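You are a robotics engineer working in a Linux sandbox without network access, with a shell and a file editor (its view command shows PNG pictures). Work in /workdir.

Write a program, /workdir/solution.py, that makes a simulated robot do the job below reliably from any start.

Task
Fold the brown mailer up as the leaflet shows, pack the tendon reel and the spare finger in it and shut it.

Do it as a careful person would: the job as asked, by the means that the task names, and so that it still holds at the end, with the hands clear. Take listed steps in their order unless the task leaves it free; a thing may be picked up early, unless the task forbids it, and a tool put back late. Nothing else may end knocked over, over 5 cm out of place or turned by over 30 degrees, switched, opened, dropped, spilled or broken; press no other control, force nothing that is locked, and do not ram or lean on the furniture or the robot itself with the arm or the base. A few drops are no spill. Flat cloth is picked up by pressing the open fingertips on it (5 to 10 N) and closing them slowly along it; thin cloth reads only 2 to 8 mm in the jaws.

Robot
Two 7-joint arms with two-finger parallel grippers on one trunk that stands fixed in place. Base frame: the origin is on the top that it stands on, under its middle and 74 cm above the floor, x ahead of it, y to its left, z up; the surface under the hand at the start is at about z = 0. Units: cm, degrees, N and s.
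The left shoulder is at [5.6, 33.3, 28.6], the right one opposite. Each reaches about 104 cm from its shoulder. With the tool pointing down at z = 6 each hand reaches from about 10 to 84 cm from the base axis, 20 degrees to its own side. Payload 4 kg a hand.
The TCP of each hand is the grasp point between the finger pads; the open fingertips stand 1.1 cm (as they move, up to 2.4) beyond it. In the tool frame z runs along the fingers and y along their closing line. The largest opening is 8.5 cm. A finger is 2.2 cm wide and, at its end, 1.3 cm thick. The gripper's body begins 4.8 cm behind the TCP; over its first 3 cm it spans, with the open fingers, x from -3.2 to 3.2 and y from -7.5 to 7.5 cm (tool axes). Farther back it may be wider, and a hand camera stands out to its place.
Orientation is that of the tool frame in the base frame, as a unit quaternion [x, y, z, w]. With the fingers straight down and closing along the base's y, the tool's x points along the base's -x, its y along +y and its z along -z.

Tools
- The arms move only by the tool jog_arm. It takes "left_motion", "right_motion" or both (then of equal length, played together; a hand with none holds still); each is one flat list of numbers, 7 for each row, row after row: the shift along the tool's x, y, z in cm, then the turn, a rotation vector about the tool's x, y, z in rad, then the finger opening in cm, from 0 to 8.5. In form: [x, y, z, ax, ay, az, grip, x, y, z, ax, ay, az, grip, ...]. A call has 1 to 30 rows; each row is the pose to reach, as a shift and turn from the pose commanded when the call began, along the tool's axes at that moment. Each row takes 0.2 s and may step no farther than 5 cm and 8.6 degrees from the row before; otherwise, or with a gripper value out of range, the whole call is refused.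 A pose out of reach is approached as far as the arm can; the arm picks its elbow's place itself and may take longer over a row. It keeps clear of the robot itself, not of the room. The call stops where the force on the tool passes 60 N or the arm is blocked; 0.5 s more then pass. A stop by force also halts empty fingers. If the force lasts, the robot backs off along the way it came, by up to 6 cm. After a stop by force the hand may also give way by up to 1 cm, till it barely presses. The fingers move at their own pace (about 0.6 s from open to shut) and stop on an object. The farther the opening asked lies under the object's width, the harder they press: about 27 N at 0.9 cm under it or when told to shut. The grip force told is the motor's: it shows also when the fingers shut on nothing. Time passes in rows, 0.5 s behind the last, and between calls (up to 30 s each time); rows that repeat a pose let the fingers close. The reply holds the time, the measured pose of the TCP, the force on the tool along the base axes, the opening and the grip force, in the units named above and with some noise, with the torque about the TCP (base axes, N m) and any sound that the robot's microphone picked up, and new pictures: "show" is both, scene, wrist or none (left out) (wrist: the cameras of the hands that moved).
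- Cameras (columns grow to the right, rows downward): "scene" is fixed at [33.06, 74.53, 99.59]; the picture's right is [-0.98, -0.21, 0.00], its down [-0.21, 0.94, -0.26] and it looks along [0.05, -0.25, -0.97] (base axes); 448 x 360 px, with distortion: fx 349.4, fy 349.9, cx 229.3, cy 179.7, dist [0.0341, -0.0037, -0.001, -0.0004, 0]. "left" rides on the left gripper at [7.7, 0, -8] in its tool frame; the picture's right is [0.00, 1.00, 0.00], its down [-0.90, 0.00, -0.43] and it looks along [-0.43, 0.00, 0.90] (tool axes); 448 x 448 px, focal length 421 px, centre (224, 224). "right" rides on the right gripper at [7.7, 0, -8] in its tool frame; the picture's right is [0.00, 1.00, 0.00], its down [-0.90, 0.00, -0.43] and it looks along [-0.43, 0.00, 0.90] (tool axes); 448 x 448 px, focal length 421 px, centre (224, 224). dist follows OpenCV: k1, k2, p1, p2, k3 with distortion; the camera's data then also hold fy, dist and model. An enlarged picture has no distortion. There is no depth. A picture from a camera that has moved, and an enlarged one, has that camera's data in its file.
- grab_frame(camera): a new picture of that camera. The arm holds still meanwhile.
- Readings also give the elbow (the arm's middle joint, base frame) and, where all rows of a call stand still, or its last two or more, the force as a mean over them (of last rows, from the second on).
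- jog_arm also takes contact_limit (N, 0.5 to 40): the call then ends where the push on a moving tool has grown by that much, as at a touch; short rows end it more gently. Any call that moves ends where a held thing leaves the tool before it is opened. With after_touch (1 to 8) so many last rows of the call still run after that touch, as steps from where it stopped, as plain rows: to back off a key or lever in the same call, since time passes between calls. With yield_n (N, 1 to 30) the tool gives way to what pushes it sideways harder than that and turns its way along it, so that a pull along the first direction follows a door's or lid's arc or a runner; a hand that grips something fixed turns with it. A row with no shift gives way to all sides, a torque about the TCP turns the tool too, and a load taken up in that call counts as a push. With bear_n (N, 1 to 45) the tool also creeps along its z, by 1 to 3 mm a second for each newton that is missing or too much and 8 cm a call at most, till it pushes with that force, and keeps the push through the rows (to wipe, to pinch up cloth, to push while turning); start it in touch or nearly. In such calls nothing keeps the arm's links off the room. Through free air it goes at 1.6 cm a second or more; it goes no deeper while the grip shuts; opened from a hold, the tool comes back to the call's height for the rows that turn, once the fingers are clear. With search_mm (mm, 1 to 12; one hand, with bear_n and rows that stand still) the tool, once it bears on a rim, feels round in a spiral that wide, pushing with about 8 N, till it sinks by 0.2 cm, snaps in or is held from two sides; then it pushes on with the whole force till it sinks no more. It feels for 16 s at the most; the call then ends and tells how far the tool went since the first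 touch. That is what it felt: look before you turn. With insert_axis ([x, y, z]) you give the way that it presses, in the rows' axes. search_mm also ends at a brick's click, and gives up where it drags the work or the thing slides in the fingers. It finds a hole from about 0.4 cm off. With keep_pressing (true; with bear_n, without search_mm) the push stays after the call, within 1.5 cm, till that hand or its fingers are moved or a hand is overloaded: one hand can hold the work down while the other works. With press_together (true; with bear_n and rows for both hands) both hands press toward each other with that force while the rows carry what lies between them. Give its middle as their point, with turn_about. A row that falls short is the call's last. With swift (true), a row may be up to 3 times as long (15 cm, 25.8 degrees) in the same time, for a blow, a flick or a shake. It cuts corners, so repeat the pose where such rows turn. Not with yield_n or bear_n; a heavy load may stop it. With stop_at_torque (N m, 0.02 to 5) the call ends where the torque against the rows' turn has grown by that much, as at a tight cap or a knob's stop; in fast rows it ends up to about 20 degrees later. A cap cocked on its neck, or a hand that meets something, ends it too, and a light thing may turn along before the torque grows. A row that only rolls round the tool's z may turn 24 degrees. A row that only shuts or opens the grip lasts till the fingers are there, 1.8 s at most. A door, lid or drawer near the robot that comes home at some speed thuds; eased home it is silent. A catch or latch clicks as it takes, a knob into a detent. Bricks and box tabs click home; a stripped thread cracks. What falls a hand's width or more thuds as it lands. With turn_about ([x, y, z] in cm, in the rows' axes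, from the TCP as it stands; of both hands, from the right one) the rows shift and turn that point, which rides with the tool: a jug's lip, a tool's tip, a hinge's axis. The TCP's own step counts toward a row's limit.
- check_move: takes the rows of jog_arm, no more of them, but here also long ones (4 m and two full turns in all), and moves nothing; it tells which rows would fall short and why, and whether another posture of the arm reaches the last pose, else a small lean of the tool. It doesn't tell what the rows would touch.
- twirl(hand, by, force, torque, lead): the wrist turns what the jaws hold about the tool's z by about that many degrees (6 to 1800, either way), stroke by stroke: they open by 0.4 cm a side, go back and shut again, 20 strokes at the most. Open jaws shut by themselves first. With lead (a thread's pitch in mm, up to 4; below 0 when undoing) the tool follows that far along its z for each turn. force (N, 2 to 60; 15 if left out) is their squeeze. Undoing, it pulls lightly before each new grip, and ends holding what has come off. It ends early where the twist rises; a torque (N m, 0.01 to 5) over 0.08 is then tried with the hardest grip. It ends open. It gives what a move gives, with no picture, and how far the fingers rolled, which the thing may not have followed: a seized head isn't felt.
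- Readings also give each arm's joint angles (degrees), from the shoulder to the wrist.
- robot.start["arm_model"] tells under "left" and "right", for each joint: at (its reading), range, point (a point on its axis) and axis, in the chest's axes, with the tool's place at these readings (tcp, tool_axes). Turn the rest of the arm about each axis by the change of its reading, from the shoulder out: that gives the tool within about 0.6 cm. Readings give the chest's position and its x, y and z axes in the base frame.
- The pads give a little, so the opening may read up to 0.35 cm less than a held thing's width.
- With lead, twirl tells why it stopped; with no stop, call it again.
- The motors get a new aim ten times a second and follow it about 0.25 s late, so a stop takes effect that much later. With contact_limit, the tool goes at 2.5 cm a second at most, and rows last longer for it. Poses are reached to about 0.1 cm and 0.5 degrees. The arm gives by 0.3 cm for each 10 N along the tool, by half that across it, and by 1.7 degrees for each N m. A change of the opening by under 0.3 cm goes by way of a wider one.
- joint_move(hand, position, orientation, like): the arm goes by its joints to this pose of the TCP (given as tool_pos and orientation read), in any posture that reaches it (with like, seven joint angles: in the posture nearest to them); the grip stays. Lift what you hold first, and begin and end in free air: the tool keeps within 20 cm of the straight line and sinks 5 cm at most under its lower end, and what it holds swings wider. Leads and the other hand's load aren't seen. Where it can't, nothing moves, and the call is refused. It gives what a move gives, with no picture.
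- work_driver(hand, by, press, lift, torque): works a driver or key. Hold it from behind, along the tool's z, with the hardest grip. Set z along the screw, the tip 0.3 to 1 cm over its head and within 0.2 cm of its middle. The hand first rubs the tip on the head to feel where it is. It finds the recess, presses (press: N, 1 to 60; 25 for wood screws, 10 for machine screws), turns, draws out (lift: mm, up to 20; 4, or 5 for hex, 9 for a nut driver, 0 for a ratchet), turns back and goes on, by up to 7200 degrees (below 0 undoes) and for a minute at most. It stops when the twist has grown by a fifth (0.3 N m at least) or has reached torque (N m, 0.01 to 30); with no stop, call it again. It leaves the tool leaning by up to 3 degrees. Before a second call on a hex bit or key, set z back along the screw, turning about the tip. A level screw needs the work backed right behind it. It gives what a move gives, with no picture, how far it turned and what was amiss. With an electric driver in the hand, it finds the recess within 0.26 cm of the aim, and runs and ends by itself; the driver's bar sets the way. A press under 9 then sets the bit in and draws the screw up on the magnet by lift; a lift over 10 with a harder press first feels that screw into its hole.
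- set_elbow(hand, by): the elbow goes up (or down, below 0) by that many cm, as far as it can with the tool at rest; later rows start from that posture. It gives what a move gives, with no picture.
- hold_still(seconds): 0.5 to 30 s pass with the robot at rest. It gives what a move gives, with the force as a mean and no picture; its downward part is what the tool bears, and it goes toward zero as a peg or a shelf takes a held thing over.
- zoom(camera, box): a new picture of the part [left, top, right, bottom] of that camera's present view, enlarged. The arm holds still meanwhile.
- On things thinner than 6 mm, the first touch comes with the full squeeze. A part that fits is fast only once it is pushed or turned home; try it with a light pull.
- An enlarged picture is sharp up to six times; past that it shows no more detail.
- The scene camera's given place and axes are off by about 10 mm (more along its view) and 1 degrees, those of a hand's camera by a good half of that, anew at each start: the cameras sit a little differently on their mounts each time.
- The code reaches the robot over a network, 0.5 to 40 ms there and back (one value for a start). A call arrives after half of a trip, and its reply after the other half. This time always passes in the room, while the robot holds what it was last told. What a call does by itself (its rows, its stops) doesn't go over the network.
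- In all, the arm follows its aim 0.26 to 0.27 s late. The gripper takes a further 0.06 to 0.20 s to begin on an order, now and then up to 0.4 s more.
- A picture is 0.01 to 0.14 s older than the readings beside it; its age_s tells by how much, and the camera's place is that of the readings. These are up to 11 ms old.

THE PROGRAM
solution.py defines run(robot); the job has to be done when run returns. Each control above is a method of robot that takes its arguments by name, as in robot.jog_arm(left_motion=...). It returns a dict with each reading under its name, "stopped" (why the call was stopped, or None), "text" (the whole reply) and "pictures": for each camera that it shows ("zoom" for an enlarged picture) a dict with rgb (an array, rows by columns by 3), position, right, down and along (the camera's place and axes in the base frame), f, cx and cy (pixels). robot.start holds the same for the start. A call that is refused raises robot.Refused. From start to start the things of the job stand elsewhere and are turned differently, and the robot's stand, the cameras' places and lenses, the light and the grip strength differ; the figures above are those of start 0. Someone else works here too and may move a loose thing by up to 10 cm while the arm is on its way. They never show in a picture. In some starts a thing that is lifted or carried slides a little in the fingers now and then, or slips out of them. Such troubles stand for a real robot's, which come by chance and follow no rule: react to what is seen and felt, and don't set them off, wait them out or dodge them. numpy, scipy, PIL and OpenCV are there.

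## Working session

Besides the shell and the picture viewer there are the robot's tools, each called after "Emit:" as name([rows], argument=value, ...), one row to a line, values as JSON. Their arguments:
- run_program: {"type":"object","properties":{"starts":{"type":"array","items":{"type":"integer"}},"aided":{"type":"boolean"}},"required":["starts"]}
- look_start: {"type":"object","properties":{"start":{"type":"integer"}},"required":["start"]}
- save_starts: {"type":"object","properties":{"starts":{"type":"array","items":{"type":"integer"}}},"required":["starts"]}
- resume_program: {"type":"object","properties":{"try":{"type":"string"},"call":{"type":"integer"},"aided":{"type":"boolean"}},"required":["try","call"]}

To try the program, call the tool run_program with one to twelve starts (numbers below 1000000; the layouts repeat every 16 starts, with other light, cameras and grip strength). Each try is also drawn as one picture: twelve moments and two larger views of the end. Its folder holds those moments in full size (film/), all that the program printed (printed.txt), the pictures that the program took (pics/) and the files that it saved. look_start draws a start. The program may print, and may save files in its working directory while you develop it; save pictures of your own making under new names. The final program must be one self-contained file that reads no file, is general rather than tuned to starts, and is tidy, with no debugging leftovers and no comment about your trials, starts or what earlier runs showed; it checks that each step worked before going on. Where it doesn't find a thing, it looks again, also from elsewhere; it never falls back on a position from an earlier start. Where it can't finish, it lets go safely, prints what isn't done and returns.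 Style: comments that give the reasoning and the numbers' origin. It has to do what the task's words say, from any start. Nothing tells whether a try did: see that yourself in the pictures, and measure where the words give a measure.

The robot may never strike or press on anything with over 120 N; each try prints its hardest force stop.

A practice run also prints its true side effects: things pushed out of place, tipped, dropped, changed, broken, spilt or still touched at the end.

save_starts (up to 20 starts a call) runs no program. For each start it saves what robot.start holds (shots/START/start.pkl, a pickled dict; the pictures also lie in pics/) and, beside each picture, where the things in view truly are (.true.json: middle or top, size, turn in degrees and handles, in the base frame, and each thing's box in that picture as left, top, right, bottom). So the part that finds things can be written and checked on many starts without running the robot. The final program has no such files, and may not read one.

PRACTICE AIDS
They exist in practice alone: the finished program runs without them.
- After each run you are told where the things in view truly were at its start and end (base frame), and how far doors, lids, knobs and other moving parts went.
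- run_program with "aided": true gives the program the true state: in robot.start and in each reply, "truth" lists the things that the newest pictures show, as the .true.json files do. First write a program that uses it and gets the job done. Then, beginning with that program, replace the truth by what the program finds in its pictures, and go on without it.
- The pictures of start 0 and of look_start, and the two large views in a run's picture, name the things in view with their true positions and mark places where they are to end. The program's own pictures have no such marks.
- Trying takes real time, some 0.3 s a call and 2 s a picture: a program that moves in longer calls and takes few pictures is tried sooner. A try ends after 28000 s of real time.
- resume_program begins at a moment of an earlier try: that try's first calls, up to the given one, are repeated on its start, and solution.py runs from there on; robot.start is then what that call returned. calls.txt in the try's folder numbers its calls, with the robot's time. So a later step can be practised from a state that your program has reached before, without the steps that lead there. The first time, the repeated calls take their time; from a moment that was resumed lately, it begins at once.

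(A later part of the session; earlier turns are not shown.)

```bash
cd /workdir; cat src/g_job.py
```

```text
# ---------------------------------------------------------------------------- holding and sliding the card

class Holding(Looking):
    def __init__(self, robot):
        super().__init__(robot)
        self.folds = {}                   # the angles that the steps so far were meant to leave
        self.anchor = None                # the holder's pose and the site when it first touched
        self.false_alarms = 0
        self.failed_at = []               # grasps and holds that a hand did not get to

    def has_failed_at(self, poses, reach):
        failed = np.zeros(len(poses.p), bool)
        for pose in self.failed_at:
            failed |= (norm(poses.p - pose.p) < reach) & (abs(poses.R - pose.R).max((1, 2)) < 0.15)
        return failed

    def moved_meanwhile(self, hands=HANDS):
        """Whether a glance before touching the card called for a proper look, which is then done."""
        if self.false_alarms or not self.card_has_moved(hands):
            self.false_alarms = 0
            return False
        before = self.site
        self.find_card()
        self.false_alarms = site_distance(self.site, before) < 1.5
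        return True

    def take_hold(self, hand, hold, force):
        arms = self.arms
        pose = placed(self.site, hold.pose)
        if hold.kind in ('pinch', 'lid'):
            astride = backed_off(placed(self.site, hold.hover), -7)
            if arms.move(hand, [astride], contact_limit=5):
                raise Trouble('a finger met the edge that it was to pass')
            arms.move(hand, [pose._replace(grip=3.5)] + [pose] * 5)
            self.anchor, self.held = (pose, self.site), (hand, hold)
            if not 0.08 < arms.pose(hand).grip < 0.7:
                raise Trouble('the jaws did not shut on the card')
            if hold.kind == 'pinch':
                self.seen = {**self.seen, 'front wall': 90}
        else:
            arms.move(hand, [pose._replace(p=pose.p + Z * 0.7)], stride=1.5)
            if not arms.touch(hand, -1.3 * Z, 2.5):
                raise Trouble('nothing to hold down where the card should be')
            self.anchor, self.held, self.seen = (arms.pose(hand), self.site), (hand, hold), {**self.seen, 'base': 0}
            arms.keep_pressing(hand, force)
            self.even_out(hand, force)
        self.follow_holder()

    def even_out(self, hand, force):
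        """The arm twists under load: share the push between both tips and take out any drag."""
        arms = self.arms
        for _ in range(3):
            pose, push, aim = arms.pose(hand), arms.force(hand), arms.aim[hand]
            tip = pose.p + pose.R[:, 2] * tip_z(pose.grip)
            axis = unit(np.cross(pose.R[:, 1], Z))
            torque = (arms.torque(hand) - np.cross(tip - pose.p, push)) @ axis
            if abs(torque) < 0.8 * force and norm(push[:2]) < 0.15 * force:
                break
            turn = rot(axis, torque * 0.02)                       # the wrist gives 0.017 degrees per N cm
            evened = Pose(tip + turn @ (aim.p - tip) + push * [1, 1, 0] / 35, turn @ aim.R, aim.grip)
            arms.keep_pressing(hand, force, evened)

    def follow_holder(self):
        """The card goes with the fingers that hold it, which give a little under load."""
        (then, site), now = self.anchor, self.arms.pose(self.held[0])
        turn = wrap(heading(now.R @ then.R.T @ X))
        tips = [pose.p + pose.R[:, 2] * tip_z(now.grip) for pose in (then, now)]
        centre = tips[1] + rot(Z, turn) @ (site * [1, 1, 0] - tips[0])
        self.site = np.array([*centre[:2], site[2] + turn])

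    def let_go(self):
        if not self.held:
            return
        arms, (hand, hold) = self.arms, self.held
        arms.settle(hand)
        if hold.kind in ('pinch', 'lid'):
            arms.move(hand, [arms.aim[hand]._replace(grip=3.5)] * 3 + [backed_off(placed(self.site, hold.hover), -7)] * 2)
            if hold.kind == 'pinch' and not locked(self.seen):
                self.seen = {**self.seen, 'front wall': 73}       # it springs back until a side holds it
        else:
            arms.bear(hand, [arms.aim[hand]] * 6, 2.5)            # ease off first, or the card is flicked along
            self.follow_holder()
            arms.shift(hand, Z * 1.5, stride=0.5)
        self.held = None
        arms.move(hand, [placed(self.site, hold.hover)], stride=2)

    def slide(self, slides, goal):
        """Draw the card to another site, taking a new hold wherever the last one runs out."""
        arms, route, holds, k = self.arms, slides.route(goal), slides.holds, 0
        poses = placed(route[:, None], stacked([hold.pose for hold in holds]))
        margin = {hand: np.transpose([slides.hold_margin(hand, hold, route) for hold in holds]) for hand in HANDS}
        # Where one hold has to take over from another, a narrower margin will do for a moment.
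        allowance = np.clip(0.8 - np.hstack(list(margin.values())).max(1, keepdims=True), 0, 1)
        while k < len(route) - 1:
            options, hovers = [], placed(route[k], stacked([hold.hover for hold in holds]))
            for hand in HANDS:
                least = np.minimum.accumulate((margin[hand] + allowance)[k:])
                likely = (comfort(self.room, hand, hovers) > -0.5) & ~self.has_failed_at(hovers, 4)
                options += [(likely[j], run - 1, min(least[run - 1, j], 3) - holds[j].pose.R[2, 2] * 4, hand, j)
                            for j, run in enumerate((least > 0.1).sum(0)) if run > 1]
            if not options:
                raise Trouble('no hand can slide the card any further')
            _, run, _, hand, j = max(options)
            self.let_go()
            way = [Pose(poses.p[i, j], poses.R[i, j], OPEN) for i in range(k, k + run + 1)]
            self.failed_at.append(picked(hovers, j))              # until it has got there
            if not self.travel(hand, placed(self.site, holds[j].hover), then=way):
                raise Trouble('no free way to the card')
            if k == 0 and self.moved_meanwhile([hand]):
                self.failed_at.pop()
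                raise Trouble('the card has been moved')
            self.take_hold(hand, holds[j], 8)
            self.failed_at.pop()
            # Aim at the planned sites, whatever the hold has done to the card.
            aim = arms.aim[hand]
            grasp = Pose(to_local(self.site, aim.p), rot(Z, -self.site[2]) @ aim.R, aim.grip)
            rows = [placed(site, grasp) for site in route[k + run:k:-3][::-1]]
            if slides.pinched:
                arms.move(hand, [row._replace(p=row.p + Z * 0.1) for row in rows] + rows[-1:])
            else:
                arms.bear(hand, [aim._replace(p=row.p) for row in rows], 8, stride=0.5)
            self.follow_holder()
            self.let_go()
            k += run


# ---------------------------------------------------------------------------- bending

class Bending(Holding):
    def press_edge(self, hand, beside, out, push):
        """Slide a fingertip along the table until it presses on the card's edge.

        The card is 2.4 mm thick and the arm finds its aim to 1 mm, so the tip's height is set by
        force: it bears lightly on the table, where the arm gives 1 cm for 33 N.
        """
        arms = self.arms
        arms.move(hand, [beside._replace(p=beside.p + Z * 0.6)], stride=1.5)
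        if not arms.touch(hand, -1.0 * Z, 2.5):                   # beyond the table's edge: go by the known height
            overhangs = self.room.table.depth(beside.p + beside.R[:, 2] * 2.4) < -3
            arms.move(hand, shifted([beside], Z * (-0.3 if overhangs else 0.03)))
            arms.bear(hand, [arms.aim[hand]] * 14, push, -out)
            return True
        table = arms.pose(hand).p[2]
        lightly = min(0.5 * push, 4)
        arms.shift(hand, Z * (arms.force(hand)[2] - lightly) / 33)
        arms.shift(hand, -out * 0.8, stride=0.4)
        for attempt in range(6):
            force, above = arms.force(hand), arms.pose(hand).p[2] - table
            if above > CARD / 2:
                return False
            # More than this, and the push might all be the table's friction.
            if attempt and 0.8 < force[2] < push and force @ out > max(0.6 * force[2] + 0.3 * push, 0.7 * push):
                return True
            rise = (force[2] - lightly) / 33 - max(above, 0) * (force[2] < 0.8)
            arms.bear(hand, [arms.aim[hand]._replace(p=arms.aim[hand].p + Z * rise)] * 10, push, -out)
        return True

    def start_flap(self, hand, lift, beside):
        """Lift a flat flap by its edge until it stays a little above the table.

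        Returns where the tool met the edge, or None if the edge slipped off.
        """
        arms, turn = self.arms, rot(Z, self.site[2])
        out = turn @ lift.out
        pressing = self.press_edge(hand, beside, out, lift.push)
        felt, edge, carried = arms.pose(hand), arms.aim[hand], False
        if pressing:
            give = lift.push / 22                                 # arm and card give 1 cm for 22 N
            arc = [edge._replace(p=edge.p + out * give + turn @ swung(
                       lift, {name: share * angle for name, angle in lift.top.items()}, give))
                   for share in np.r_[np.arange(0.04, 0.6, 0.05), 0.7, 0.85, 1, 1, 1]]
            if lift.panel != 'tuck flap':
                arms.bear(hand, arc, lift.push, -out)
            else:                                                 # a constant push would buckle the lid
                arms.move(hand, arc)
            carried = norm(arms.force(hand)) > 2
            arms.move(hand, [*arc[-4:-8:-1], arc[-7]._replace(p=arc[-7].p + out * (give + 2.2))])
        arms.move(hand, [beside._replace(p=felt.p + out * 1.8 + Z * 0.7)])
        arms.settle(hand)
        return felt.p if carried else None

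    def wall_path(self, step, hand, path):
        """Start a wall that lies flat, and return the rest of its stroke from where the edge is felt."""
        arms, lift, front = self.arms, LIFTS[step.subject], step.subject == 'front wall'
        out, offset = rot(Z, self.site[2]) @ lift.out, 0
        if not is_begun(lift, step.before):
            # The lid may be up even though it slipped off, and then the finger would pass under it.
            felts = (self.start_flap(hand, lift, path[1]) for _ in range(4 if front else 1))
            felt = next((felt for felt in felts if felt is not None), None)
            if felt is None:
                raise Trouble('the edge slipped off the finger')
            offset = felt - path[2].p
        elif front or swung(lift, {**step.before, 'base': 0})[2] > 5.5:
            return path[4:]
        # Take the edge anew, now well up on the finger.
        path[7] = path[7]._replace(p=path[7].p + out * 0.3)
        arms.move(hand, shifted(path[4:8], offset), stride=2.5)
        arms.bear(hand, [arms.aim[hand]] * 9, 0.7 * lift.push, -out)
        return shifted(path[8:], offset + out * ((arms.aim[hand].p - path[7].p - offset) @ out + 0.3))

    def raise_side(self, step, hand, path):
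        """The holder tilts the card about the far side's crease meanwhile."""
        arms, holder = self.arms, OTHER[hand]
        out, level = rot(Z, self.site[2]) @ X * SIGN[step.subject], arms.aim[holder]
        tilt = self.site * [1, 1, 0] - out * HALF_X, rot(np.cross(out, Z), SIDE_TILT)
        path, offset = [swivelled(pose, *tilt) for pose in path], 0
        arms.move(holder, [swivelled(level, *tilt)] * 2, swing=1)
        arms.move(hand, [path[1]], stride=1.5)
        if side_point(step.subject, self.seen)[1] < 1.2:          # still flat: feel for its edge
            arms.bear(hand, [arms.aim[hand]] * 12, 3.5, -out)
            offset = out * np.clip((arms.aim[hand].p - path[2].p) @ out + 0.2, -1, 1)
        stopped = arms.move(hand, shifted(path[3:], offset))
        arms.move(holder, [level] * 2, swing=1)
        return stopped

    def roll_side(self, hand, path):
        """If the tab has not clicked, take the side higher up and drag it down again while the jaws shut."""
        arms, clicks, bottom = self.arms, self.arms.clicks, path[-5]
        again = [(0, 1.1)] * 4 + [(1, 1.1), (2.2, 1.1), (2.2, 1.1)] + [(2.2 - 0.2 * k, max(0.9 - 0.15 * k, 0)) for k in range(12)]
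        stopped = arms.move(hand, path[2:-4])
        for _ in range(3):
            if not stopped and arms.clicks == clicks:
                stopped = arms.move(hand, [Pose(bottom.p + Z * up, bottom.R, grip) for up, grip in again])
        return stopped or arms.move(hand, path[-4:])

    def bend(self, step, plan):
        arms, hand = self.arms, plan.worker
        path = [placed(self.site, pose) for pose in plan.stroke]
        if step.kind == 'wall':
            path = self.wall_path(step, hand, path)
        elif step.kind != 'side' and arms.move(hand, [path[1]], contact_limit=5):
            short = arms.pose(hand).p - path[1].p
            if step.kind != 'wing' or norm(short) > 1.4:
                raise Trouble('a finger met the card too early')
            # The tip is under the wing, and the finger's joint on its edge: rise before going further in.
            path.insert(2, path[2]._replace(p=path[2].p + short * [1.1, 1.1, 0]))
        step.stroked = True
        if step.kind == 'wall':
            stopped = arms.move(hand, path)
        elif step.kind == 'side':
            stopped = self.raise_side(step, hand, path)
        elif step.kind == 'roll':
            stopped = self.roll_side(hand, path)
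        elif step.kind == 'square':
            arms.touch(hand, -1.7 * Z, 3)
            arms.bear(hand, shifted([path[2]] * 4 + path[3:-2] + [path[-3]] * 3, arms.aim[hand].p - path[2].p), 10)
            stopped = arms.move(hand, path[-2:], stride=0.5)
        elif step.kind == 'seat':
            arms.touch(hand, -1.4 * Z, 3)
            arms.bear(hand, [arms.aim[hand]] * 14, min(15 + 8 * len(step.tried), 45))
            stopped = arms.move(hand, path[3:], stride=0.5)
        elif step.kind == 'upright':
            # Near 150 degrees the ears come up against the sides; from there on it takes force and time.
            lowest = np.argmin([pose.p[2] for pose in path])
            arms.move(hand, path[2:lowest])
            arms.bear(hand, [arms.aim[hand]] * 60, 35)
            stopped = arms.move(hand, path[lowest:])
        elif step.kind == 'shut':                                 # wings and flap rub, and the arm gives: end by force
            stopped = arms.move(hand, path[2:-1]) or arms.bear(hand, [arms.aim[hand]] * 8, 16) or arms.move(hand, path[-1:])
        else:
            stopped = arms.move(hand, path[2:])
        self.seen = {**self.seen, **{name: angle for name, angle in step.bent.items() if angle != step.before.get(name)}}
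        if self.held:
            self.follow_holder()
        if stopped:
            raise Trouble(stopped)


# ---------------------------------------------------------------------------- packing

< truncated lines 273-363 >
...options, key=lambda option: -option[0])[:3]:
            if self.travel(hand, path[0], then=path):
                if not self.arms.move(hand, [path[1]], contact_limit=6):
                    self.arms.move(hand, [path[2]], contact_limit=6)
                self.arms.move(hand, path[3:], stride=2)
                return self.locate(item, end + site * Z)
        raise Trouble(f'no hand can get at the {item.name}')

    def set_aside(self, item, swept):
        """Take an item to a free spot of the table, well away from these points."""
        strokes = pack_step(item, {}).prepare().strokes
        options = [(min(margin, 2.5) - lean_of(pose.R) / 50, hand, k) for hand in HANDS
                   for k, (pose, margin) in enumerate(self.picks(item, hand, strokes, self.card_dots())) if margin > 0.1]
        if not options:
            return self.nudge(item)
        _, hand, k = max(options)
        stroke = strokes[k]
        self.pick(item, hand, stroke)
        spots = level_grid((15, 0), 75, 3).reshape(-1, 3)
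        spots = spots[(self.room.table.depth(spots) > 7) & (self.room.gap(spots + Z) > 7)]
        sites = np.concatenate([spots + Z * yaw for yaw in range(0, 360, 45)])
        poses = placed(sites, Pose(stroke[-1].p - (*item.place, 0), stroke[-1].R, np.full(len(sites), item.size[1] - SQUEEZE)))
        away = spatial.KDTree(swept[:, :2]).query(sites[:, :2])[0]
        merit = (np.interp(away, [0, 9, 22], [0, 60, 73]) + np.interp(comfort(self.room, hand, poses), [0, 0.7, 2], [-99, 0, 15])
                 + np.minimum(self.room.table.depth(poses.p), 12) - 0.15 * norm(poses.p - self.arms.pose(hand).p)
                 + np.minimum(poses.p[:, 0], 15) + np.minimum(norm((sites - SHOULDER[OTHER[hand]])[:, :2]), 30))   # not behind the trunk, nor under the other arm
        for k in np.argsort(-merit)[:40:8]:
            pose = picked(poses, k)
            if self.travel(hand, pose._replace(p=pose.p + Z * 7), then=[pose]):
                self.set_down(pose)
                return self.locate(item, self.left_at)
        raise Trouble(f'no free way to set the {item.name} aside')

    def pack(self, step, plan):
        item, hand = step.subject, plan.worker
        self.pick(item, hand, plan.stroke)
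        for _ in range(3):
            path = [placed(self.site, pose._replace(grip=item.size[1] - SQUEEZE)) for pose in plan.stroke]
            if not self.travel(hand, path[0], then=path):
                raise Trouble('no free way to the box')
            if not self.moved_meanwhile([hand]):
                break
        self.set_down(path[-1])

    def is_packed(self, item):
        """Look into the box.  If the item is not there, it is looked for on the table."""
        views = []
        for _ in range(2):
            spot = to_world(self.site, (*item.place, 1.7))
            views += self.look_at_spot(spot, 30, views, 2.5)
            site, match = find_item(views[-1:], item, None, spot) if views else (spot, 0)
            if match > 0.55 and (abs(to_local(self.site, site * [1, 1, 0]))[:2] < (HALF_X - 2, HALF_Y - 0.5)).all():
                return True
        return False


# ---------------------------------------------------------------------------- the job

class Job(Packing):
    def slides(self, tight):
        """Until the front wall stands, the card is as good as flat."""
        return Slides(self.room, self.site, self.folds and {**self.seen, 'base': 0, 'front wall': 88}, tight)

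    def in_the_way(self, slides, cell):
        """The points that the card sweeps on its way to a site, and the items near them."""
        swept = to_world(slides.route(cell)[:, None], slides.rim).reshape(-1, 3)
        return swept, [item for item, site in self.lying.items() if norm((swept - site)[:, :2]).min() < 13]

    def clear_the_way(self, steps, wanted):
        """Set aside the items that keep the card from a site for the first of these steps.  Returns those."""
        self.arms.refresh()
        self.mind([])
        slides = self.slides(tight=True)
        cell = better_site(self.room, slides, steps, wanted)
        swept, items = (None, []) if cell is None else self.in_the_way(slides, cell)
        self.mind(self.lying)
        for item in items:
            self.set_aside(item, swept)
        return items

    def make_room(self, steps):
        """In tight quarters: look further, move the items, and at last make do with a narrow margin."""
        for these, wanted in ((steps, 0.9), (steps[:1], 0.25)):
            if self.reposition(these, wanted, True) or (self.lying and self.clear_the_way(these, wanted) and self.reposition(these, wanted, True)):
                return
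        if steps[0].kind == 'pack':
            self.set_aside(steps[0].subject, self.card_dots())    # to where it is easier to pick up
        steps[0].barred.clear()

    def reposition(self, steps, wanted=0.9, tight=False):
        """Slide the card to a site that suits these steps, if there is one."""
        self.arms.refresh()
        slides = self.slides(tight)
        self.rate_picks(steps, raised_dots({}))
        cell = better_site(self.room, slides, steps, wanted, self.lying.values() if steps[0].kind == 'pack' else ())
        if cell is not None and slides.cost[cell] > 0:
            for item in self.in_the_way(slides, cell)[1]:
                before = self.lying[item]
                self.locate(item, insist=False)                   # the card itself may hide it
                if norm((self.lying[item] - before)[:2]) > 1:
                    raise Trouble(f'the {item.name} has been moved')
            self.slide(slides, cell)
            self.find_card()
        return cell is not None

    def rate_picks(self, steps, card_dots):
        """A way to set an item in the box is only as good as the pick that it needs."""
        for step in steps:
            if step.kind == 'pack':
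                step.limit = {hand: np.minimum([3 * margin for _, margin in self.picks(step.subject, hand, step.prepare().strokes, card_dots)], 3)
                              for hand in HANDS}

    def choose(self, steps):
        """The ways to do the first of these steps, after sliding the card if it has none where it lies."""
        step = steps[0]
        if step.kind != 'pack':                                   # until then the items are in the way of some sites
            steps = list(itertools.takewhile(lambda later: later.kind != 'pack', steps))

        def options():
            self.rate_picks([step], self.card_dots())
            return list(itertools.islice(plans(self.room, step, self.site, self.held), 0, 24, 6))

        found = [] if any(site_distance(self.site, site) < 3 for site in step.barred) else options()
        if found and found[0].margin >= 0.8:
            return found
        self.let_go()
        if not (self.reposition(steps) or found):
            self.make_room(steps)
        return options()

    def get_ready(self, plan):
        """Bring both hands to the start of a plan, if there is a way, without a new hold being taken yet."""
        holder, start = OTHER[plan.worker], placed(self.site, plan.stroke[0])
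        if self.held and self.held[0] == holder and self.held[1] is plan.hold and self.try_flights([(plan.worker, start)]):
            return True
        self.let_go()
        if plan.hold is None:
            return self.travel(plan.worker, start, then=[placed(self.site, pose) for pose in plan.stroke])
        return self.meet({plan.worker: start, holder: placed(self.site, plan.hold.hover)})

    def attempt(self, steps):
        """One try at the first of these steps.  Returns whether the hands got as far as doing it."""
        self.pondering_since = None
        for item in LOOKS:
            if item not in self.lying and item not in self.packed:
                self.locate(item, self.left_at)
        step, options = steps[0], self.choose(steps)
        if step.kind in ('pack', 'wall') and len(step.tried) % 3 == 2:
            step.barred.append(self.site)                         # after a third failure, try it elsewhere
        if step.kind == 'pack' and options:
            self.let_go()
            step.tried.append((options[0].worker, options[0].number))
            self.pack(step, options[0])
            return True
        plan = next(filter(self.get_ready, options), None)
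        if plan is None:
            step.barred.append(self.site)
            raise Trouble('no free way to the card' if options else 'no place where the hands can do it')
        if not self.held and self.moved_meanwhile(HANDS if plan.hold else [plan.worker]):
            return False
        step.tried.append((plan.worker, plan.number))
        if plan.hold and not self.held:
            self.take_hold(OTHER[plan.worker], plan.hold, 25 if plan.hold.kind == 'rim' else 36)
        self.bend(step, plan)
        return True

    def worked(self, step, clicked):
        """Look at what a try has done."""
        if step.kind == 'pack':
            if step.subject not in self.lying and self.is_packed(step.subject):
                self.packed.append(step.subject)
                return True
            self.find_card()
            self.locate(step.subject, self.lying.get(step.subject, self.left_at))
            return False
        if self.held and self.held[1].kind != 'pinch':            # that one serves for many steps, and hides little
            self.let_go()
        self.find_card(step)
        unheard = step.kind in ('roll', 'seat') and not clicked and len(step.tried) < 4
        return step.is_done(self.seen) and not unheard

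    def back_off(self):
        """After a mishap: put down what is carried and take both hands off the card."""
        arms = self.arms
        for hand in HANDS:
            arms.settle(hand, True)
        if self.carried:
            item, hand, taken = self.carried
            self.left_at = arms.pose(hand).p
            if self.is_holding(item, hand) and self.travel(hand, taken._replace(p=taken.p + Z * 6)):
                self.set_down(taken._replace(p=taken.p + Z * OVER_FLOOR))
                self.note(item, self.left_at * [1, 1, 0])
            arms.loads, self.carried = {}, None
        for hand in HANDS:
            if arms.pose(hand).p[2] < 24 and not (self.held and self.held[0] == hand):
                arms.grip(hand, min(arms.pose(hand).grip + 3.5, OPEN))
                arms.move(hand, [backed_off(arms.aim[hand], 7)], stride=1.5)
        self.let_go()

    def recover(self):
        self.pondering_since = None
        for _ in range(2):
            with contextlib.suppress(Trouble):
                return self.back_off()

    def judge(self, step, clicked):
        """A mishap on the way to a look is no reason to give up yet."""
        for _ in range(2):
            try:
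                return self.worked(step, clicked)
            except Trouble:
                self.recover()
        return self.worked(step, clicked)

    def mend(self, step):
        """Try to put right what a step depends on; it may work without."""
        def as_seen(*names):
            return {**step.before, **{name: round(self.seen[name]) for name in names if name in self.seen}}

        def try_once(helper):
            with contextlib.suppress(Trouble):
                self.do([helper, step], 1)

        if step.kind == 'upright' and not can_take_lid(self.seen):
            try_once(wall_step('back wall', as_seen(*step.touched)))
        for least in (SQUARE if step.kind == 'side' or step.tried else NEARLY_SQUARE, NEARLY_SQUARE, NEARLY_SQUARE):
            if step.kind in ('side', 'roll') and not locked(self.seen) and self.seen['back wall'] < least:
                try_once(square_step(as_seen('back wall', 'left back ear', 'right back ear', *step.touched)))
        if step.kind == 'roll' and self.seen[f'{step.subject} outer wall'] < 20 and self.seen[f'{step.subject} inner wall'] < 14:
            try_once(side_step(step.subject, 'side', step.before))

    def open_ears(self, folds):
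        """Look again at the ears of the sides that are still to be rolled.  Returns the steps that have to be repeated."""
        undone = []
        for side in self.loose_sides():
            ears = [repeatable(folds, ear_step, side, end) for end in ('back', 'front')]
            for ear in ears:
                ear.stroked = True
            self.find_card(*ears)
            undone += [ear.again(self.seen) for ear in ears if not ear.is_done(self.seen)]
        return undone

    def loose_sides(self):
        return [side for side in SIGN if f'{side} outer wall' not in locked(self.seen)]

    def restore(self, step):
        """A fold can come undone while another one is made.  Make it again before this step builds on it."""
        for _ in range(3):
            try:
                if step.kind == 'side':
                    undone = self.open_ears(step.before)
                elif step.kind in ('pack', 'wing', 'tuck', 'shut'):
                    undone = [repeatable(step.before, side_step, side, 'roll').again(self.seen) for side in self.loose_sides()]
                else:
                    undone = []
                if not undone:
                    return
                self.do([undone[0], step], 4)
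            except Trouble:
                self.recover()

    def do(self, steps, tries=10):
        """Try the first of these steps until it is seen to have worked."""
        step, clicks = steps[0], self.arms.clicks
        for count in range(tries):
            if tries > 1:
                self.mend(step)
            # These strokes depend on the shape that a try, or the step before, has left.
            if (step.kind == 'upright' or (count and step.kind in ('wall', 'ear', 'roll', 'seat', 'shut'))
                    or (step.kind == 'roll' and self.seen[f'{step.subject} outer wall'] < 37)):
                step = step.again(self.seen)
            step.stroked = False
            try:
                if not self.attempt([step, *steps[1:]]):
                    continue
                why = 'it did not stay'
            except Trouble as trouble:
                why = str(trouble)
                self.recover()
            if self.judge(step, self.arms.clicks > clicks):
                self.folds = step.after
                return
            print(f'Trying again to {step.title}: {why}.')
        raise Trouble('it failed time and again')


def run(robot):
    job, steps = Job(robot), leaflet_steps()
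    try:
        job.survey()
        while steps:
            job.restore(steps[0])
            job.do(steps)
            steps.pop(0)
        job.rise()
        print('Not done: a side of the box has sprung open.' if job.loose_sides() else 'The mailer is folded, packed and shut.')
    except Trouble as trouble:
        print(f'Giving up: {trouble}. Not done:', '; '.join(step.title for step in steps) or 'taking the hands away')
        job.recover()
        with contextlib.suppress(Trouble):
            job.rise()
```

```bash
cd /workdir; cp -r src /tmp/src_pre_tidy; cat dev/ed.py; cat build; for f in src/*.py; do awk -v F=$f 'length>128{print F":"FNR": "prev"\n"F":"FNR"> "$0} {prev=$0}' $f; done | cut -c5- | head -n 120
```

```text
def sub(f,a,b):
    f='/workdir/'+f; s=open(f).read(); assert s.count(a)==1,(f,s.count(a),a); open(f,'w').write(s.replace(a,b))
def cut(f,a,b,new):
    f='/workdir/'+f; s=open(f).read(); assert s.count(a)==1,(f,s.count(a),a); i=s.index(a); j=s.index(b,i) if b else len(s); open(f,'w').write(s[:i]+new+s[j:])
#!/bin/sh
# ./build [FLAG=value ...] [dev/xN.py] : src parts + development logging (+ experiment);  ./build final : the program alone
if [ "$1" = final ]; then cat src/[a-g]_*.py > solution.py
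else { cat src/[a-g]_*.py; for a in "$@"; do case "$a" in dev/x*.py) ;; *.py) cat "$a";; *) echo "$a";; esac; done; cat dev/log.py; for a in "$@"; do case "$a" in dev/x*.py) cat "$a";; esac; done; } > solution.py; fi
python -m py_compile solution.py
b_strokes.py:105:                            {'back wall': 8, 'lid': 37, 'tuck flap': 8}, {'back wall': 0, 'lid': 10, 'tuck flap': 1}, 2.4)}
b_strokes.py:105> SHOVEL = 28                               # with the pads' friction angle of 31 degrees, the push may be anywhere from level to steep
b_strokes.py:146:             return {name: angle}
b_strokes.py:146>         return {name: angle, 'lid': np.interp(angle, [0, 9, 25, 45, 65, 100], [10, 29, 36, 40, 40, 34]) + prebent * ramp(angle, 130, 30),
b_strokes.py:191:     path = [at(*first, OPEN, further) for further in (-8, -5, -2.5, 0)] + [at(*first, grip) for grip in (6, 4, 2, 0, 0, 0, 0)]
b_strokes.py:191>     path += [at(wall, np.interp(wall, [first[0], *knots[:, 0]], [first[1], *knots[:, 1]])) for wall in range(first[0] + 5, 147, 5)]
b_strokes.py:235:     def at(share, up=0.):
b_strokes.py:235>         now = {**folds, **{part: folds[part] + share * (angle - folds[part]) for part, angle in (('back wall', 93), (name, 95))}}
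b_strokes.py:306:         path.append(at(x - CARD / 2, z - depth, 0, raised, 90 - raised))
b_strokes.py:306>     path += [at(x + 0.8 * opening, z - depth, opening, 90 - 6 * opening, 6 * opening) for opening in (1.7, 3.4, 5.1, grip, grip)]
b_strokes.py:331:         """Leaned outwards, which lifts the inner finger, the outer one pushes the outer wall."""
b_strokes.py:331>         tip = on_panel(f'{side} outer wall', (SIGN[side] * (HALF_X + 5.2), y), {f'{side} outer wall': raised}, -0.2) + out * away
b_strokes.py:339:         path = [leading(*first, 2)] + [leading(*state) for state in (
b_strokes.py:339>             *np.linspace(first, (40, 36), 3), (45, 38), (50, 40), (54, 44), (58, 49), (62, 55), (65, 62), (68, 69), (70, 76), (72, 83), (74, 90), (75, 97), (77, 103))]
b_strokes.py:345:     path.insert(0, (backed_off(path[0][0], 4), path[0][1]))
b_strokes.py:345>     path += [squeezing(*row) for row in ((grip, 4.7, 0.3, 110), (grip, 4.0, 0.3, 119), (4.2, 3.4, 0.3, 128), (3.4, 3.0, 0.3, 140),
b_strokes.py:455:     path += [roof(*row) for a, b in zip(knots, knots[1:]) for row in np.linspace(a, b, 3, endpoint=False)]
b_strokes.py:455>     path += [at(tilt, 100, 0, 5.25, grip) for tilt, grip in ((70, 5.1), (72, 5.3), (74, 5.6), (76, 5.9), (77, 6.2), (78, 6.5), (79, 6.8), (80, 6.8))]
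b_strokes.py:512:             return [side_folds(self.subject, folds, *state) for state in [*sprung, *[(90, 180)] * (self.kind != 'side')]]
b_strokes.py:512>         spans = {'back wall': range(1, 110, 4), 'lid': range(-65, 98 if self.kind == 'shut' else 68, 4), 'tuck flap': range(1, 110, 6)}
b_strokes.py:515:         shapes = [{**folds, **dict(zip(self.goal, these))} for these in angles]
b_strokes.py:515>         return [shape for shape in shapes if self.stroked or all(0 < shape[name] < folds.get(name, 0) + 20 for name in self.goal)]
b_strokes.py:561:         for hold in filter(self.may_hold, HOLDS):
b_strokes.py:561>             gripped = {'pinch': ['front wall'], 'lid': ['lid', 'tuck flap'], 'rim': [f'{hold.side} {part}' for part in SIDE_PARTS]}.get(hold.kind, [])
b_strokes.py:564:             opened = hold.pose._replace(grip=hold.hover.grip)
b_strokes.py:564>             gap = min(hand_gap(opened, np.concatenate(dots[0]), slice(2, None)), hand_gap(hold.pose, rest) + (0.5 if hold.kind == 'rim' else 0.2),
b_strokes.py:584:         if self.kind == 'wall':
b_strokes.py:584>             tips = [poses.p + poses.R[..., 2] * 2 for poses in (stacked([stroke[2] for stroke in self.strokes]), self.hold_poses)]
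b_strokes.py:608:     if end == 'front':
b_strokes.py:608>         choices = [(yaw, [(0, *lean)] * 5) for yaw in range(0, 360, 30) for lean in itertools.product((0, 18, 34), (-15, 0, 15))]
b_strokes.py:611:         choices = [(yaw, [(0, *first), (-10, 48, 5), (-33, 24 + last / 2, -5), (-58, 9 + last, -13), (turn, last, -20)])
b_strokes.py:611>                    for yaw in (-20, -8, 4, 160, 172, 184) for first in ((52, 6), (48, 15)) for last in (3, 17, 30) for turn in (-70, -88)]
c_plan.py:67:             q[..., 0] = np.maximum(q[..., 0] - table.high[0], table.low[0] - q[..., 0])
c_plan.py:67>             around += [-q[..., 1], box_distance(q, (2.5, -63, -9), (300, 99, 16.5)), box_distance(q, (14, -60, -9), (300, 99, 38))]
c_plan.py:221:         flat = self.rim[:, 2] < 0.5
c_plan.py:221>         under_trunk, under_own = (flat.any() and self.clearance(self.start, grid, self.rim[flat]) < 0.15 for grid in (room.trunk, room.own))
c_plan.py:305:     for point in to_pick:
c_plan.py:305>         roomy = in_batches(lambda part: norm((to_world(part[:, None], slides.rim) - point)[..., :2]).min(-1), slides.sites[cells]) > 10
c_plan.py:397:         for k in itertools.takewhile(lambda _: time.process_time() < until, range(300)):
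c_plan.py:397>             aim = ends[random.integers(2)] + (random.normal(size=6) * [30, 12, 6, 16, 16, 50] + [0, 0, 14, 0, 0, 0]) * random.random()
c_plan.py:437:     margin = np.minimum(comfort(room, hand, poses), balls_gap(balls[:, None], ARM_RADII, avoid, ARM_RADII).min(1) / 2.5)
c_plan.py:437>     cost = norm((rows - now) * POLAR_CM) - 12 * np.minimum(margin, 4) + 25 * (rows[:, 0] * SIGN[hand] > 100)   # beyond the trunk's pole
d_arms.py:63:                 count = int(max(norm(pose.p - last.p) / stride, np.degrees(norm(turn)) / swing)) + 1
d_arms.py:63>                 rows += [Pose(last.p + (pose.p - last.p) * share, last.R @ Rotation.from_rotvec(turn * share).as_matrix(), pose.grip)
d_arms.py:121:         near[:3] = True
d_arms.py:121>         return np.logical_and.accumulate(near & (real > np.clip(np.minimum(planned - 2, now - 0.3), min(now - 0.3, 0.1), 2.5))).sum()
d_arms.py:135:             self.call('joint_move', hand=hand, position=self.reading[f'{hand}_tool_pos'],
d_arms.py:135>                       orientation=self.reading[f'{hand}_orientation'], like=[float(wrap(angles[0] - angles[2])), 0, 0, *angles[3:]])
e_views.py:149:             x0, x1 = best_stretch(turned[:, y0:y1].sum(1))
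e_views.py:149>         return turned[x0:x1, y0:y1].sum(), Table(yaw, np.array([x0, y0]) * cell - reach, np.array([x1 - 1, y1 - 1]) * cell - reach)
e_views.py:218: LOOKS = {
e_views.py:218>     FINGER: [('red', patch((-5.3, -4.5, 3.95, 5.3), (-0.3, 0.3), [1.5]), 0.35), ('red', patch((-6.3, -3.6, 3.1, 6.3), (-0.3, 0.3), [1.5]), -0.2),
e_views.py:220:              ('blue', patch((-2.3, -1.5, -0.65), (-0.55, 0.55), [1.5]), 0.35),
e_views.py:220>              ('wood', patch(np.linspace(-4.5, 4, 9), (-1.4, 1.4), [1.5]), 0.3), ('wood', patch(np.linspace(-4.5, 4, 9), (-0.6, 0.6), [1.5]), -0.3)],
e_views.py:221:              ('wood', patch(np.linspace(-4.5, 4, 9), (-1.4, 1.4), [1.5]), 0.3), ('wood', patch(np.linspace(-4.5, 4, 9), (-0.6, 0.6), [1.5]), -0.3)],
e_views.py:221>     REEL: [('dark', ring(2.15, 1.7), 0.6), ('dark', ring(0.8, 1.7, 6), 0.4), ('dark', ring(2.9, 1.7), -0.6), ('dark', ring(3.8, 1.7), -0.4)]}
e_views.py:285:     corners = np.array([on_panel(name, outline, dict(folds)) for name, outline in SHADES.items()])
e_views.py:285>     return corners, np.roll(corners, -1, 1), corners.mean(1), np.array([placement(name, dict(folds))[0][:, 2] for name in SHADES])
e_views.py:310:     for image, typical in ((view.light, 0.045), (view.red, 0.016)):           # of a plain edge, over two pixels
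e_views.py:310>         values = cv2.remap(image, spots, None, cv2.INTER_LINEAR, borderMode=cv2.BORDER_REPLICATE).reshape(len(points), -1, 3).mean(2)
e_views.py:364:     smear = np.hypot(norm(slopes[:, 3:] * doubts[3:]), 2)
e_views.py:364>     blurred = np.array([ndimage.gaussian_filter1d(row - row.mean(), width, mode='constant') for row, width in zip(profiles, smear)])
f_looking.py:41:             goal = picked(from_polar(hand, [[row[0] + turn, 31, 34, 0, 0, np.clip(row[5], -130, 130)]], arms.aim[hand].grip), 0)
f_looking.py:41>             route = comfort(self.room, hand, stacked([goal]))[0] > 1 and self.route(hand, arms.pose(hand), goal, arms.balls(OTHER[hand]))
f_looking.py:51:         self.pondering_since, load = self.pondering_since or time.process_time(), self.arms.loads.get(hand, ())
f_looking.py:51>         routes = (air_route(self.room, hand, start, goal, other_balls, self.card_dots(), load, over_table, self.random, self.pondering_since + 25)
f_looking.py:80:         there = np.concatenate([arm_balls(mover, *poses)[0], arms.balls(mover)[None]])
f_looking.py:80>         wide, near = (resting_poses(self.room, hand, arms.aim[hand], avoid) for avoid in (np.concatenate([there, arm_balls(mover, *way)[0]]), there))
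f_looking.py:197:                 balls = arm_balls(hand, *pose)[0]
f_looking.py:197>                 crowded, camera = balls_gap(balls, ARM_RADII, other, ARM_RADII) < 3, hand_camera(pose, robot_balls(balls, other))
f_looking.py:258:         points = to_local(self.site, spot) * [1, 1, 0] + ring(radius, 1.7)
f_looking.py:258>         return self.look_at(spot, distance, unlike=unlike, worth=lambda camera: 300 * in_sight(camera, self.site, self.seen, points).mean())
g_job.py:221:         arms, clicks, bottom = self.arms, self.arms.clicks, path[-5]
g_job.py:221>         again = [(0, 1.1)] * 4 + [(1, 1.1), (2.2, 1.1), (2.2, 1.1)] + [(2.2 - 0.2 * k, max(0.9 - 0.15 * k, 0)) for k in range(12)]
g_job.py:281:     def squeeze_room(self, hand, poses):
g_job.py:281>         """The hand's balls are 0.7 cm too fat round the fingers, while its plug stands 1 cm out of them at a counter's height."""
g_job.py:290:         for *_, pose in strokes:
g_job.py:290>             poses = placed(sites, Pose(pose.p - (*item.place, OVER_FLOOR), pose.R, np.full(len(sites), min(pose.grip + 3.2, OPEN))))
g_job.py:338:         arms, (item, hand, _) = self.arms, self.carried
g_job.py:338>         if arms.move(hand, [pose._replace(grip=item.size[1] - SQUEEZE)], contact_limit=4) and arms.pose(hand).p[2] > pose.p[2] + 1.2:
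g_job.py:360:             margin = min(self.squeeze_room(hand, stacked(path)).min(), *(hand_gap(pose, dots) for pose in path))
g_job.py:360>             openness = min(self.room.gap(end[None] + Z * 8)[0], self.room.table.depth(end) + 2.5, norm((card - end)[:, :2]).min())
g_job.py:386:         away = spatial.KDTree(swept[:, :2]).query(sites[:, :2])[0]
g_job.py:386>         merit = (np.interp(away, [0, 9, 22], [0, 60, 73]) + np.interp(comfort(self.room, hand, poses), [0, 0.7, 2], [-99, 0, 15])
g_job.py:388:                  + np.minimum(self.room.table.depth(poses.p), 12) - 0.15 * norm(poses.p - self.arms.pose(hand).p)
g_job.py:388>                  + np.minimum(poses.p[:, 0], 15) + np.minimum(norm((sites - SHOULDER[OTHER[hand]])[:, :2]), 30))   # not behind the trunk, nor under the other arm
g_job.py:446:         for these, wanted in ((steps, 0.9), (steps[:1], 0.25)):
g_job.py:446>             if self.reposition(these, wanted, True) or (self.lying and self.clear_the_way(these, wanted) and self.reposition(these, wanted, True)):
g_job.py:472:             if step.kind == 'pack':
g_job.py:472>                 step.limit = {hand: np.minimum([3 * margin for _, margin in self.picks(step.subject, hand, step.prepare().strokes, card_dots)], 3)
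g_job.py:591:                 try_once(square_step(as_seen('back wall', 'left back ear', 'right back ear', *step.touched)))
g_job.py:591>         if step.kind == 'roll' and self.seen[f'{step.subject} outer wall'] < 20 and self.seen[f'{step.subject} inner wall'] < 14:
```

```bash
cd /workdir; sed -n 1,60p src/a_core.py; grep -n "self.folds\|\.folds" src/*.py dev/*.py | cut -c1-170
```

```text
"""Fold the brown mailer as its leaflet shows, pack the reel and the spare finger, and shut it.

One hand holds the card while the other bends one crease at a time.  Every bend is a stroke
written in the mailer's own frame; a small planner picks the hand, its lean and the hold, and
slides the card to a better place on the table when nothing fits where it lies.
Units: cm, degrees, N, s.
"""
import contextlib
import functools
import itertools
import time
from collections import namedtuple

import cv2
import numpy as np
from scipy import ndimage, sparse, spatial
from scipy.sparse.csgraph import dijkstra
from scipy.spatial.transform import Rotation

X, Y, Z = SAME = np.eye(3)
HANDS = ('left', 'right')
OTHER = {'left': 'right', 'right': 'left'}
SIGN = {'left': -1, 'right': 1}          # of the mailer's sides, along its own X


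class Trouble(Exception):
    """A step cannot be done or did not work."""


class Stuck(Trouble):
    """An arm cannot go on the way it was sent, though nothing has been touched."""


# ---------------------------------------------------------------------------- small geometry

def norm(v):
    return np.sqrt(np.einsum('...i,...i', v, v))


def unit(v):
    return np.asarray(v, float) / norm(v)[..., None]


@functools.lru_cache(maxsize=256)
def _cross_matrices(*axis):
    x, y, z = unit(axis)
    cross = np.array([[0, -z, y], [z, 0, -x], [-y, x, 0]])
    return cross, cross @ cross


def rot(axis, degrees):
    """Rotation matrices about one axis; degrees may be an array."""
    cross, square = _cross_matrices(*axis)
    a = np.radians(degrees)[..., None, None]
    return SAME + np.sin(a) * cross + (1 - np.cos(a)) * square


def apply(R, v):
    return np.einsum('...ij,...j->...i', R, v)

src/e_views.py:445:    shape = fit.folds
src/e_views.py:453:    return fit_card(views, fit.site, shape, 0.5) if steps or shape is not fit.folds else fit
src/f_looking.py:236:                self.site, self.seen = fit.site, fit.folds
src/g_job.py:8:        self.folds = {}                   # the angles that the steps so far were meant to leave
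src/g_job.py:424:        return Slides(self.room, self.site, self.folds and {**self.seen, 'base': 0, 'front wall': 88}, tight)
src/g_job.py:643:                self.folds = step.after
dev/aid.py:65:    pickle.dump(dict(k=k,site=job.site,folds=job.folds,call=NCALL[0],held=h,anchor=job.anchor and (tuple(job.anchor[0]),job.anchor[1]),aim={h:tuple(p) for h
dev/aid.py:71:    job.site,job.folds=d['site'],d['folds']; job.held=d['held'] and (d['held'][0],HOLDS[d['held'][1]]); job.anchor=d['anchor'] and (Pose(*d['anchor'][0]),d[
dev/log.py:115:    pickle.dump(dict(k=k,call=NCALL[0],site=self.site,folds=self.folds,seen=self.seen,held=h,anchor=self.anchor and (tuple(self.anchor[0]),self.anchor[1]),
dev/log.py:131:        JOB[0]=j; TAG[0]='x'; TRUTH.update(D['truth']); NCALL[0]=D['call']; j.room=j.arms.room=Room(Table(*D['table']),D['leaflet']); j.room.set_floor(D['f
dev/m1.py:6:    job.folds=steps[k0].before
dev/m7.py:3:    s=[ear_step('right','back',job.folds)]; s.append(ear_step('right','front',s[-1].after)); s.append(side_step('right','side',s[-1].after)); s.append(side_st
dev/mock.py:57:        JOB[0]=j; TAG[0]='x'; j.room=j.arms.room=Room(Table(*D['table']),D['leaflet']); j.room.set_floor(D.get('floor',FLOORS[S%16])); j.site,j.folds,j.see
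dev/old_g_job.py:9:        self.folds = {}
dev/old_g_job.py:16:        return raised_dots({}) if self.site is None else to_world(self.site, raised_dots(self.folds))
dev/old_g_job.py:124:        arms, dots, k = self.arms, raised_dots(self.folds), 0
dev/old_g_job.py:125:        unheld = raised_dots(self.folds, set(PANELS) - {'front wall'})
dev/old_g_job.py:126:        pinched = 'front wall' in self.folds
dev/old_g_job.py:262:        if plan is None or plan.margin < (0.8 if self.folds else 0.2):
dev/old_g_job.py:264:            slides = Slides(self.room, self.site, self.folds)
dev/old_g_job.py:288:        self.folds = step.after
dev/sol_070.py:1770:    return fit_card(views, fit.site, max(step.outcomes(fit.folds), key=score), 0.5)
dev/sol_070.py:1957:                self.site, self.seen = fit.site, fit.folds
dev/sol_070.py:1996:        self.folds = {}                   # the angles that the steps so far were meant to leave
dev/sol_070.py:2072:        arms, dots, k = self.arms, raised_dots(self.folds), 0
dev/sol_070.py:2073:        unheld = raised_dots(self.folds, set(PANELS) - {'front wall'})
dev/sol_070.py:2074:        pinched = 'front wall' in self.folds
dev/sol_070.py:2323:        if plan is None or plan.margin < (0.8 if self.folds else 0.2):
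dev/sol_070.py:2325:            slides = Slides(self.room, self.site, self.folds)
dev/sol_070.py:2408:                self.folds = step.after
dev/sol_070.py:2535:    pickle.dump(dict(k=k,call=NCALL[0],site=self.site,folds=self.folds,seen=self.seen,held=h,anchor=self.anchor and (tuple(self.anchor[0]),self.anchor
dev/sol_070.py:2550:        JOB[0]=j; TAG[0]='x'; TRUTH.update(D['truth']); NCALL[0]=D['call']; j.room=j.arms.room=Room(Table(*D['table']),D['leaflet']); j.site,j.folds,j
dev/sol_071.py:1813:    return fit_card(views, fit.site, max(step.outcomes(fit.folds), key=score), 0.5)
dev/sol_071.py:2000:                self.site, self.seen = fit.site, fit.folds
dev/sol_071.py:2040:        self.folds = {}                   # the angles that the steps so far were meant to leave
dev/sol_071.py:2379:        slides = Slides(self.room, self.site, self.folds, tight=True)
dev/sol_071.py:2390:        slides = Slides(self.room, self.site, self.folds, tight)
dev/sol_071.py:2407:        if plan is None or plan.margin < (0.8 if self.folds else 0.2):
dev/sol_071.py:2493:                self.folds = step.after
dev/sol_071.py:2626:    pickle.dump(dict(k=k,call=NCALL[0],site=self.site,folds=self.folds,seen=self.seen,held=h,anchor=self.anchor and (tuple(self.anchor[0]),self.anchor
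dev/sol_071.py:2641:        JOB[0]=j; TAG[0]='x'; TRUTH.update(D['truth']); NCALL[0]=D['call']; j.room=j.arms.room=Room(Table(*D['table']),D['leaflet']); j.site,j.folds,j
dev/sol_074.py:1880:    return fit_card(views, fit.site, max(step.outcomes(fit.folds), key=score), 0.5)
dev/sol_074.py:2076:                self.site, self.seen = fit.site, fit.folds
dev/sol_074.py:2119:        self.folds = {}                   # the angles that the steps so far were meant to leave
dev/sol_074.py:2468:        slides = Slides(self.room, self.site, self.folds, tight=True)
dev/sol_074.py:2477:        slides = Slides(self.room, self.site, self.folds, tight)
dev/sol_074.py:2508:        if found and found[0].margin >= (0.8 if self.folds else 0.2):
dev/sol_074.py:2615:                self.folds = step.after
dev/sol_074.py:2748:    pickle.dump(dict(k=k,call=NCALL[0],site=self.site,folds=self.folds,seen=self.seen,held=h,anchor=self.anchor and (tuple(self.anchor[0]),self.anchor
dev/sol_074.py:2764:        JOB[0]=j; TAG[0]='x'; TRUTH.update(D['truth']); NCALL[0]=D['call']; j.room=j.arms.room=Room(Table(*D['table']),D['leaflet']); j.site,j.folds,j
dev/sol_076.py:1959:    return fit_card(views, fit.site, max(step.outcomes(fit.folds), key=score), 0.5)
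dev/sol_076.py:2194:                self.site, self.seen = fit.site, fit.folds
dev/sol_076.py:2243:        self.folds = {}                   # the angles that the steps so far were meant to leave
dev/sol_076.py:2609:        slides = Slides(self.room, self.site, self.folds, tight=True)
dev/sol_076.py:2629:        slides = Slides(self.room, self.site, self.folds, tight)
dev/sol_076.py:2769:                self.folds = step.after
dev/sol_076.py:2903:    pickle.dump(dict(k=k,call=NCALL[0],site=self.site,folds=self.folds,seen=self.seen,held=h,anchor=self.anchor and (tuple(self.anchor[0]),self.anchor
dev/sol_076.py:2919:        JOB[0]=j; TAG[0]='x'; TRUTH.update(D['truth']); NCALL[0]=D['call']; j.room=j.arms.room=Room(Table(*D['table']),D['leaflet']); j.site,j.folds,j
dev/sol_079.py:2005:    areas = [unexplained(view, fit.site, fit.folds, rest) for view in views]
dev/sol_079.py:2013:    return fit_card(views, fit.site, max(step.outcomes(fit.folds), key=score), 0.5)
dev/sol_079.py:2249:                self.site, self.seen = fit.site, fit.folds
dev/sol_079.py:2298:        self.folds = {}                   # the angles that the steps so far were meant to leave
dev/sol_079.py:2688:        return Slides(self.room, self.site, self.folds and {**self.seen, 'base': 0, 'front wall': 88}, tight)
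dev/sol_079.py:2876:                self.folds = step.after
dev/sol_079.py:3008:    pickle.dump(dict(k=k,call=NCALL[0],site=self.site,folds=self.folds,seen=self.seen,held=h,anchor=self.anchor and (tuple(self.anchor[0]),self.anchor
dev/sol_079.py:3024:        JOB[0]=j; TAG[0]='x'; TRUTH.update(D['truth']); NCALL[0]=D['call']; j.room=j.arms.room=Room(Table(*D['table']),D['leaflet']); j.room.set_floor
dev/st.py:8:    j=Job(R); j.room=j.arms.room=Room(Table(*D['table']),D['leaflet']); j.room.set_floor(D.get('floor',pickle.load(open('/workdir/dev/floors.pkl','rb'))[int(p
dev/vtest.py:25:        print(n,err(fit.site,t),f'{fit.share:.2f}/{fit.doubt:.2f}',' '.join(f'{SHORT(k)}={v:.0f}({T.get(k,np.nan):.0f})' for k,v in fit.folds.items() if k
```

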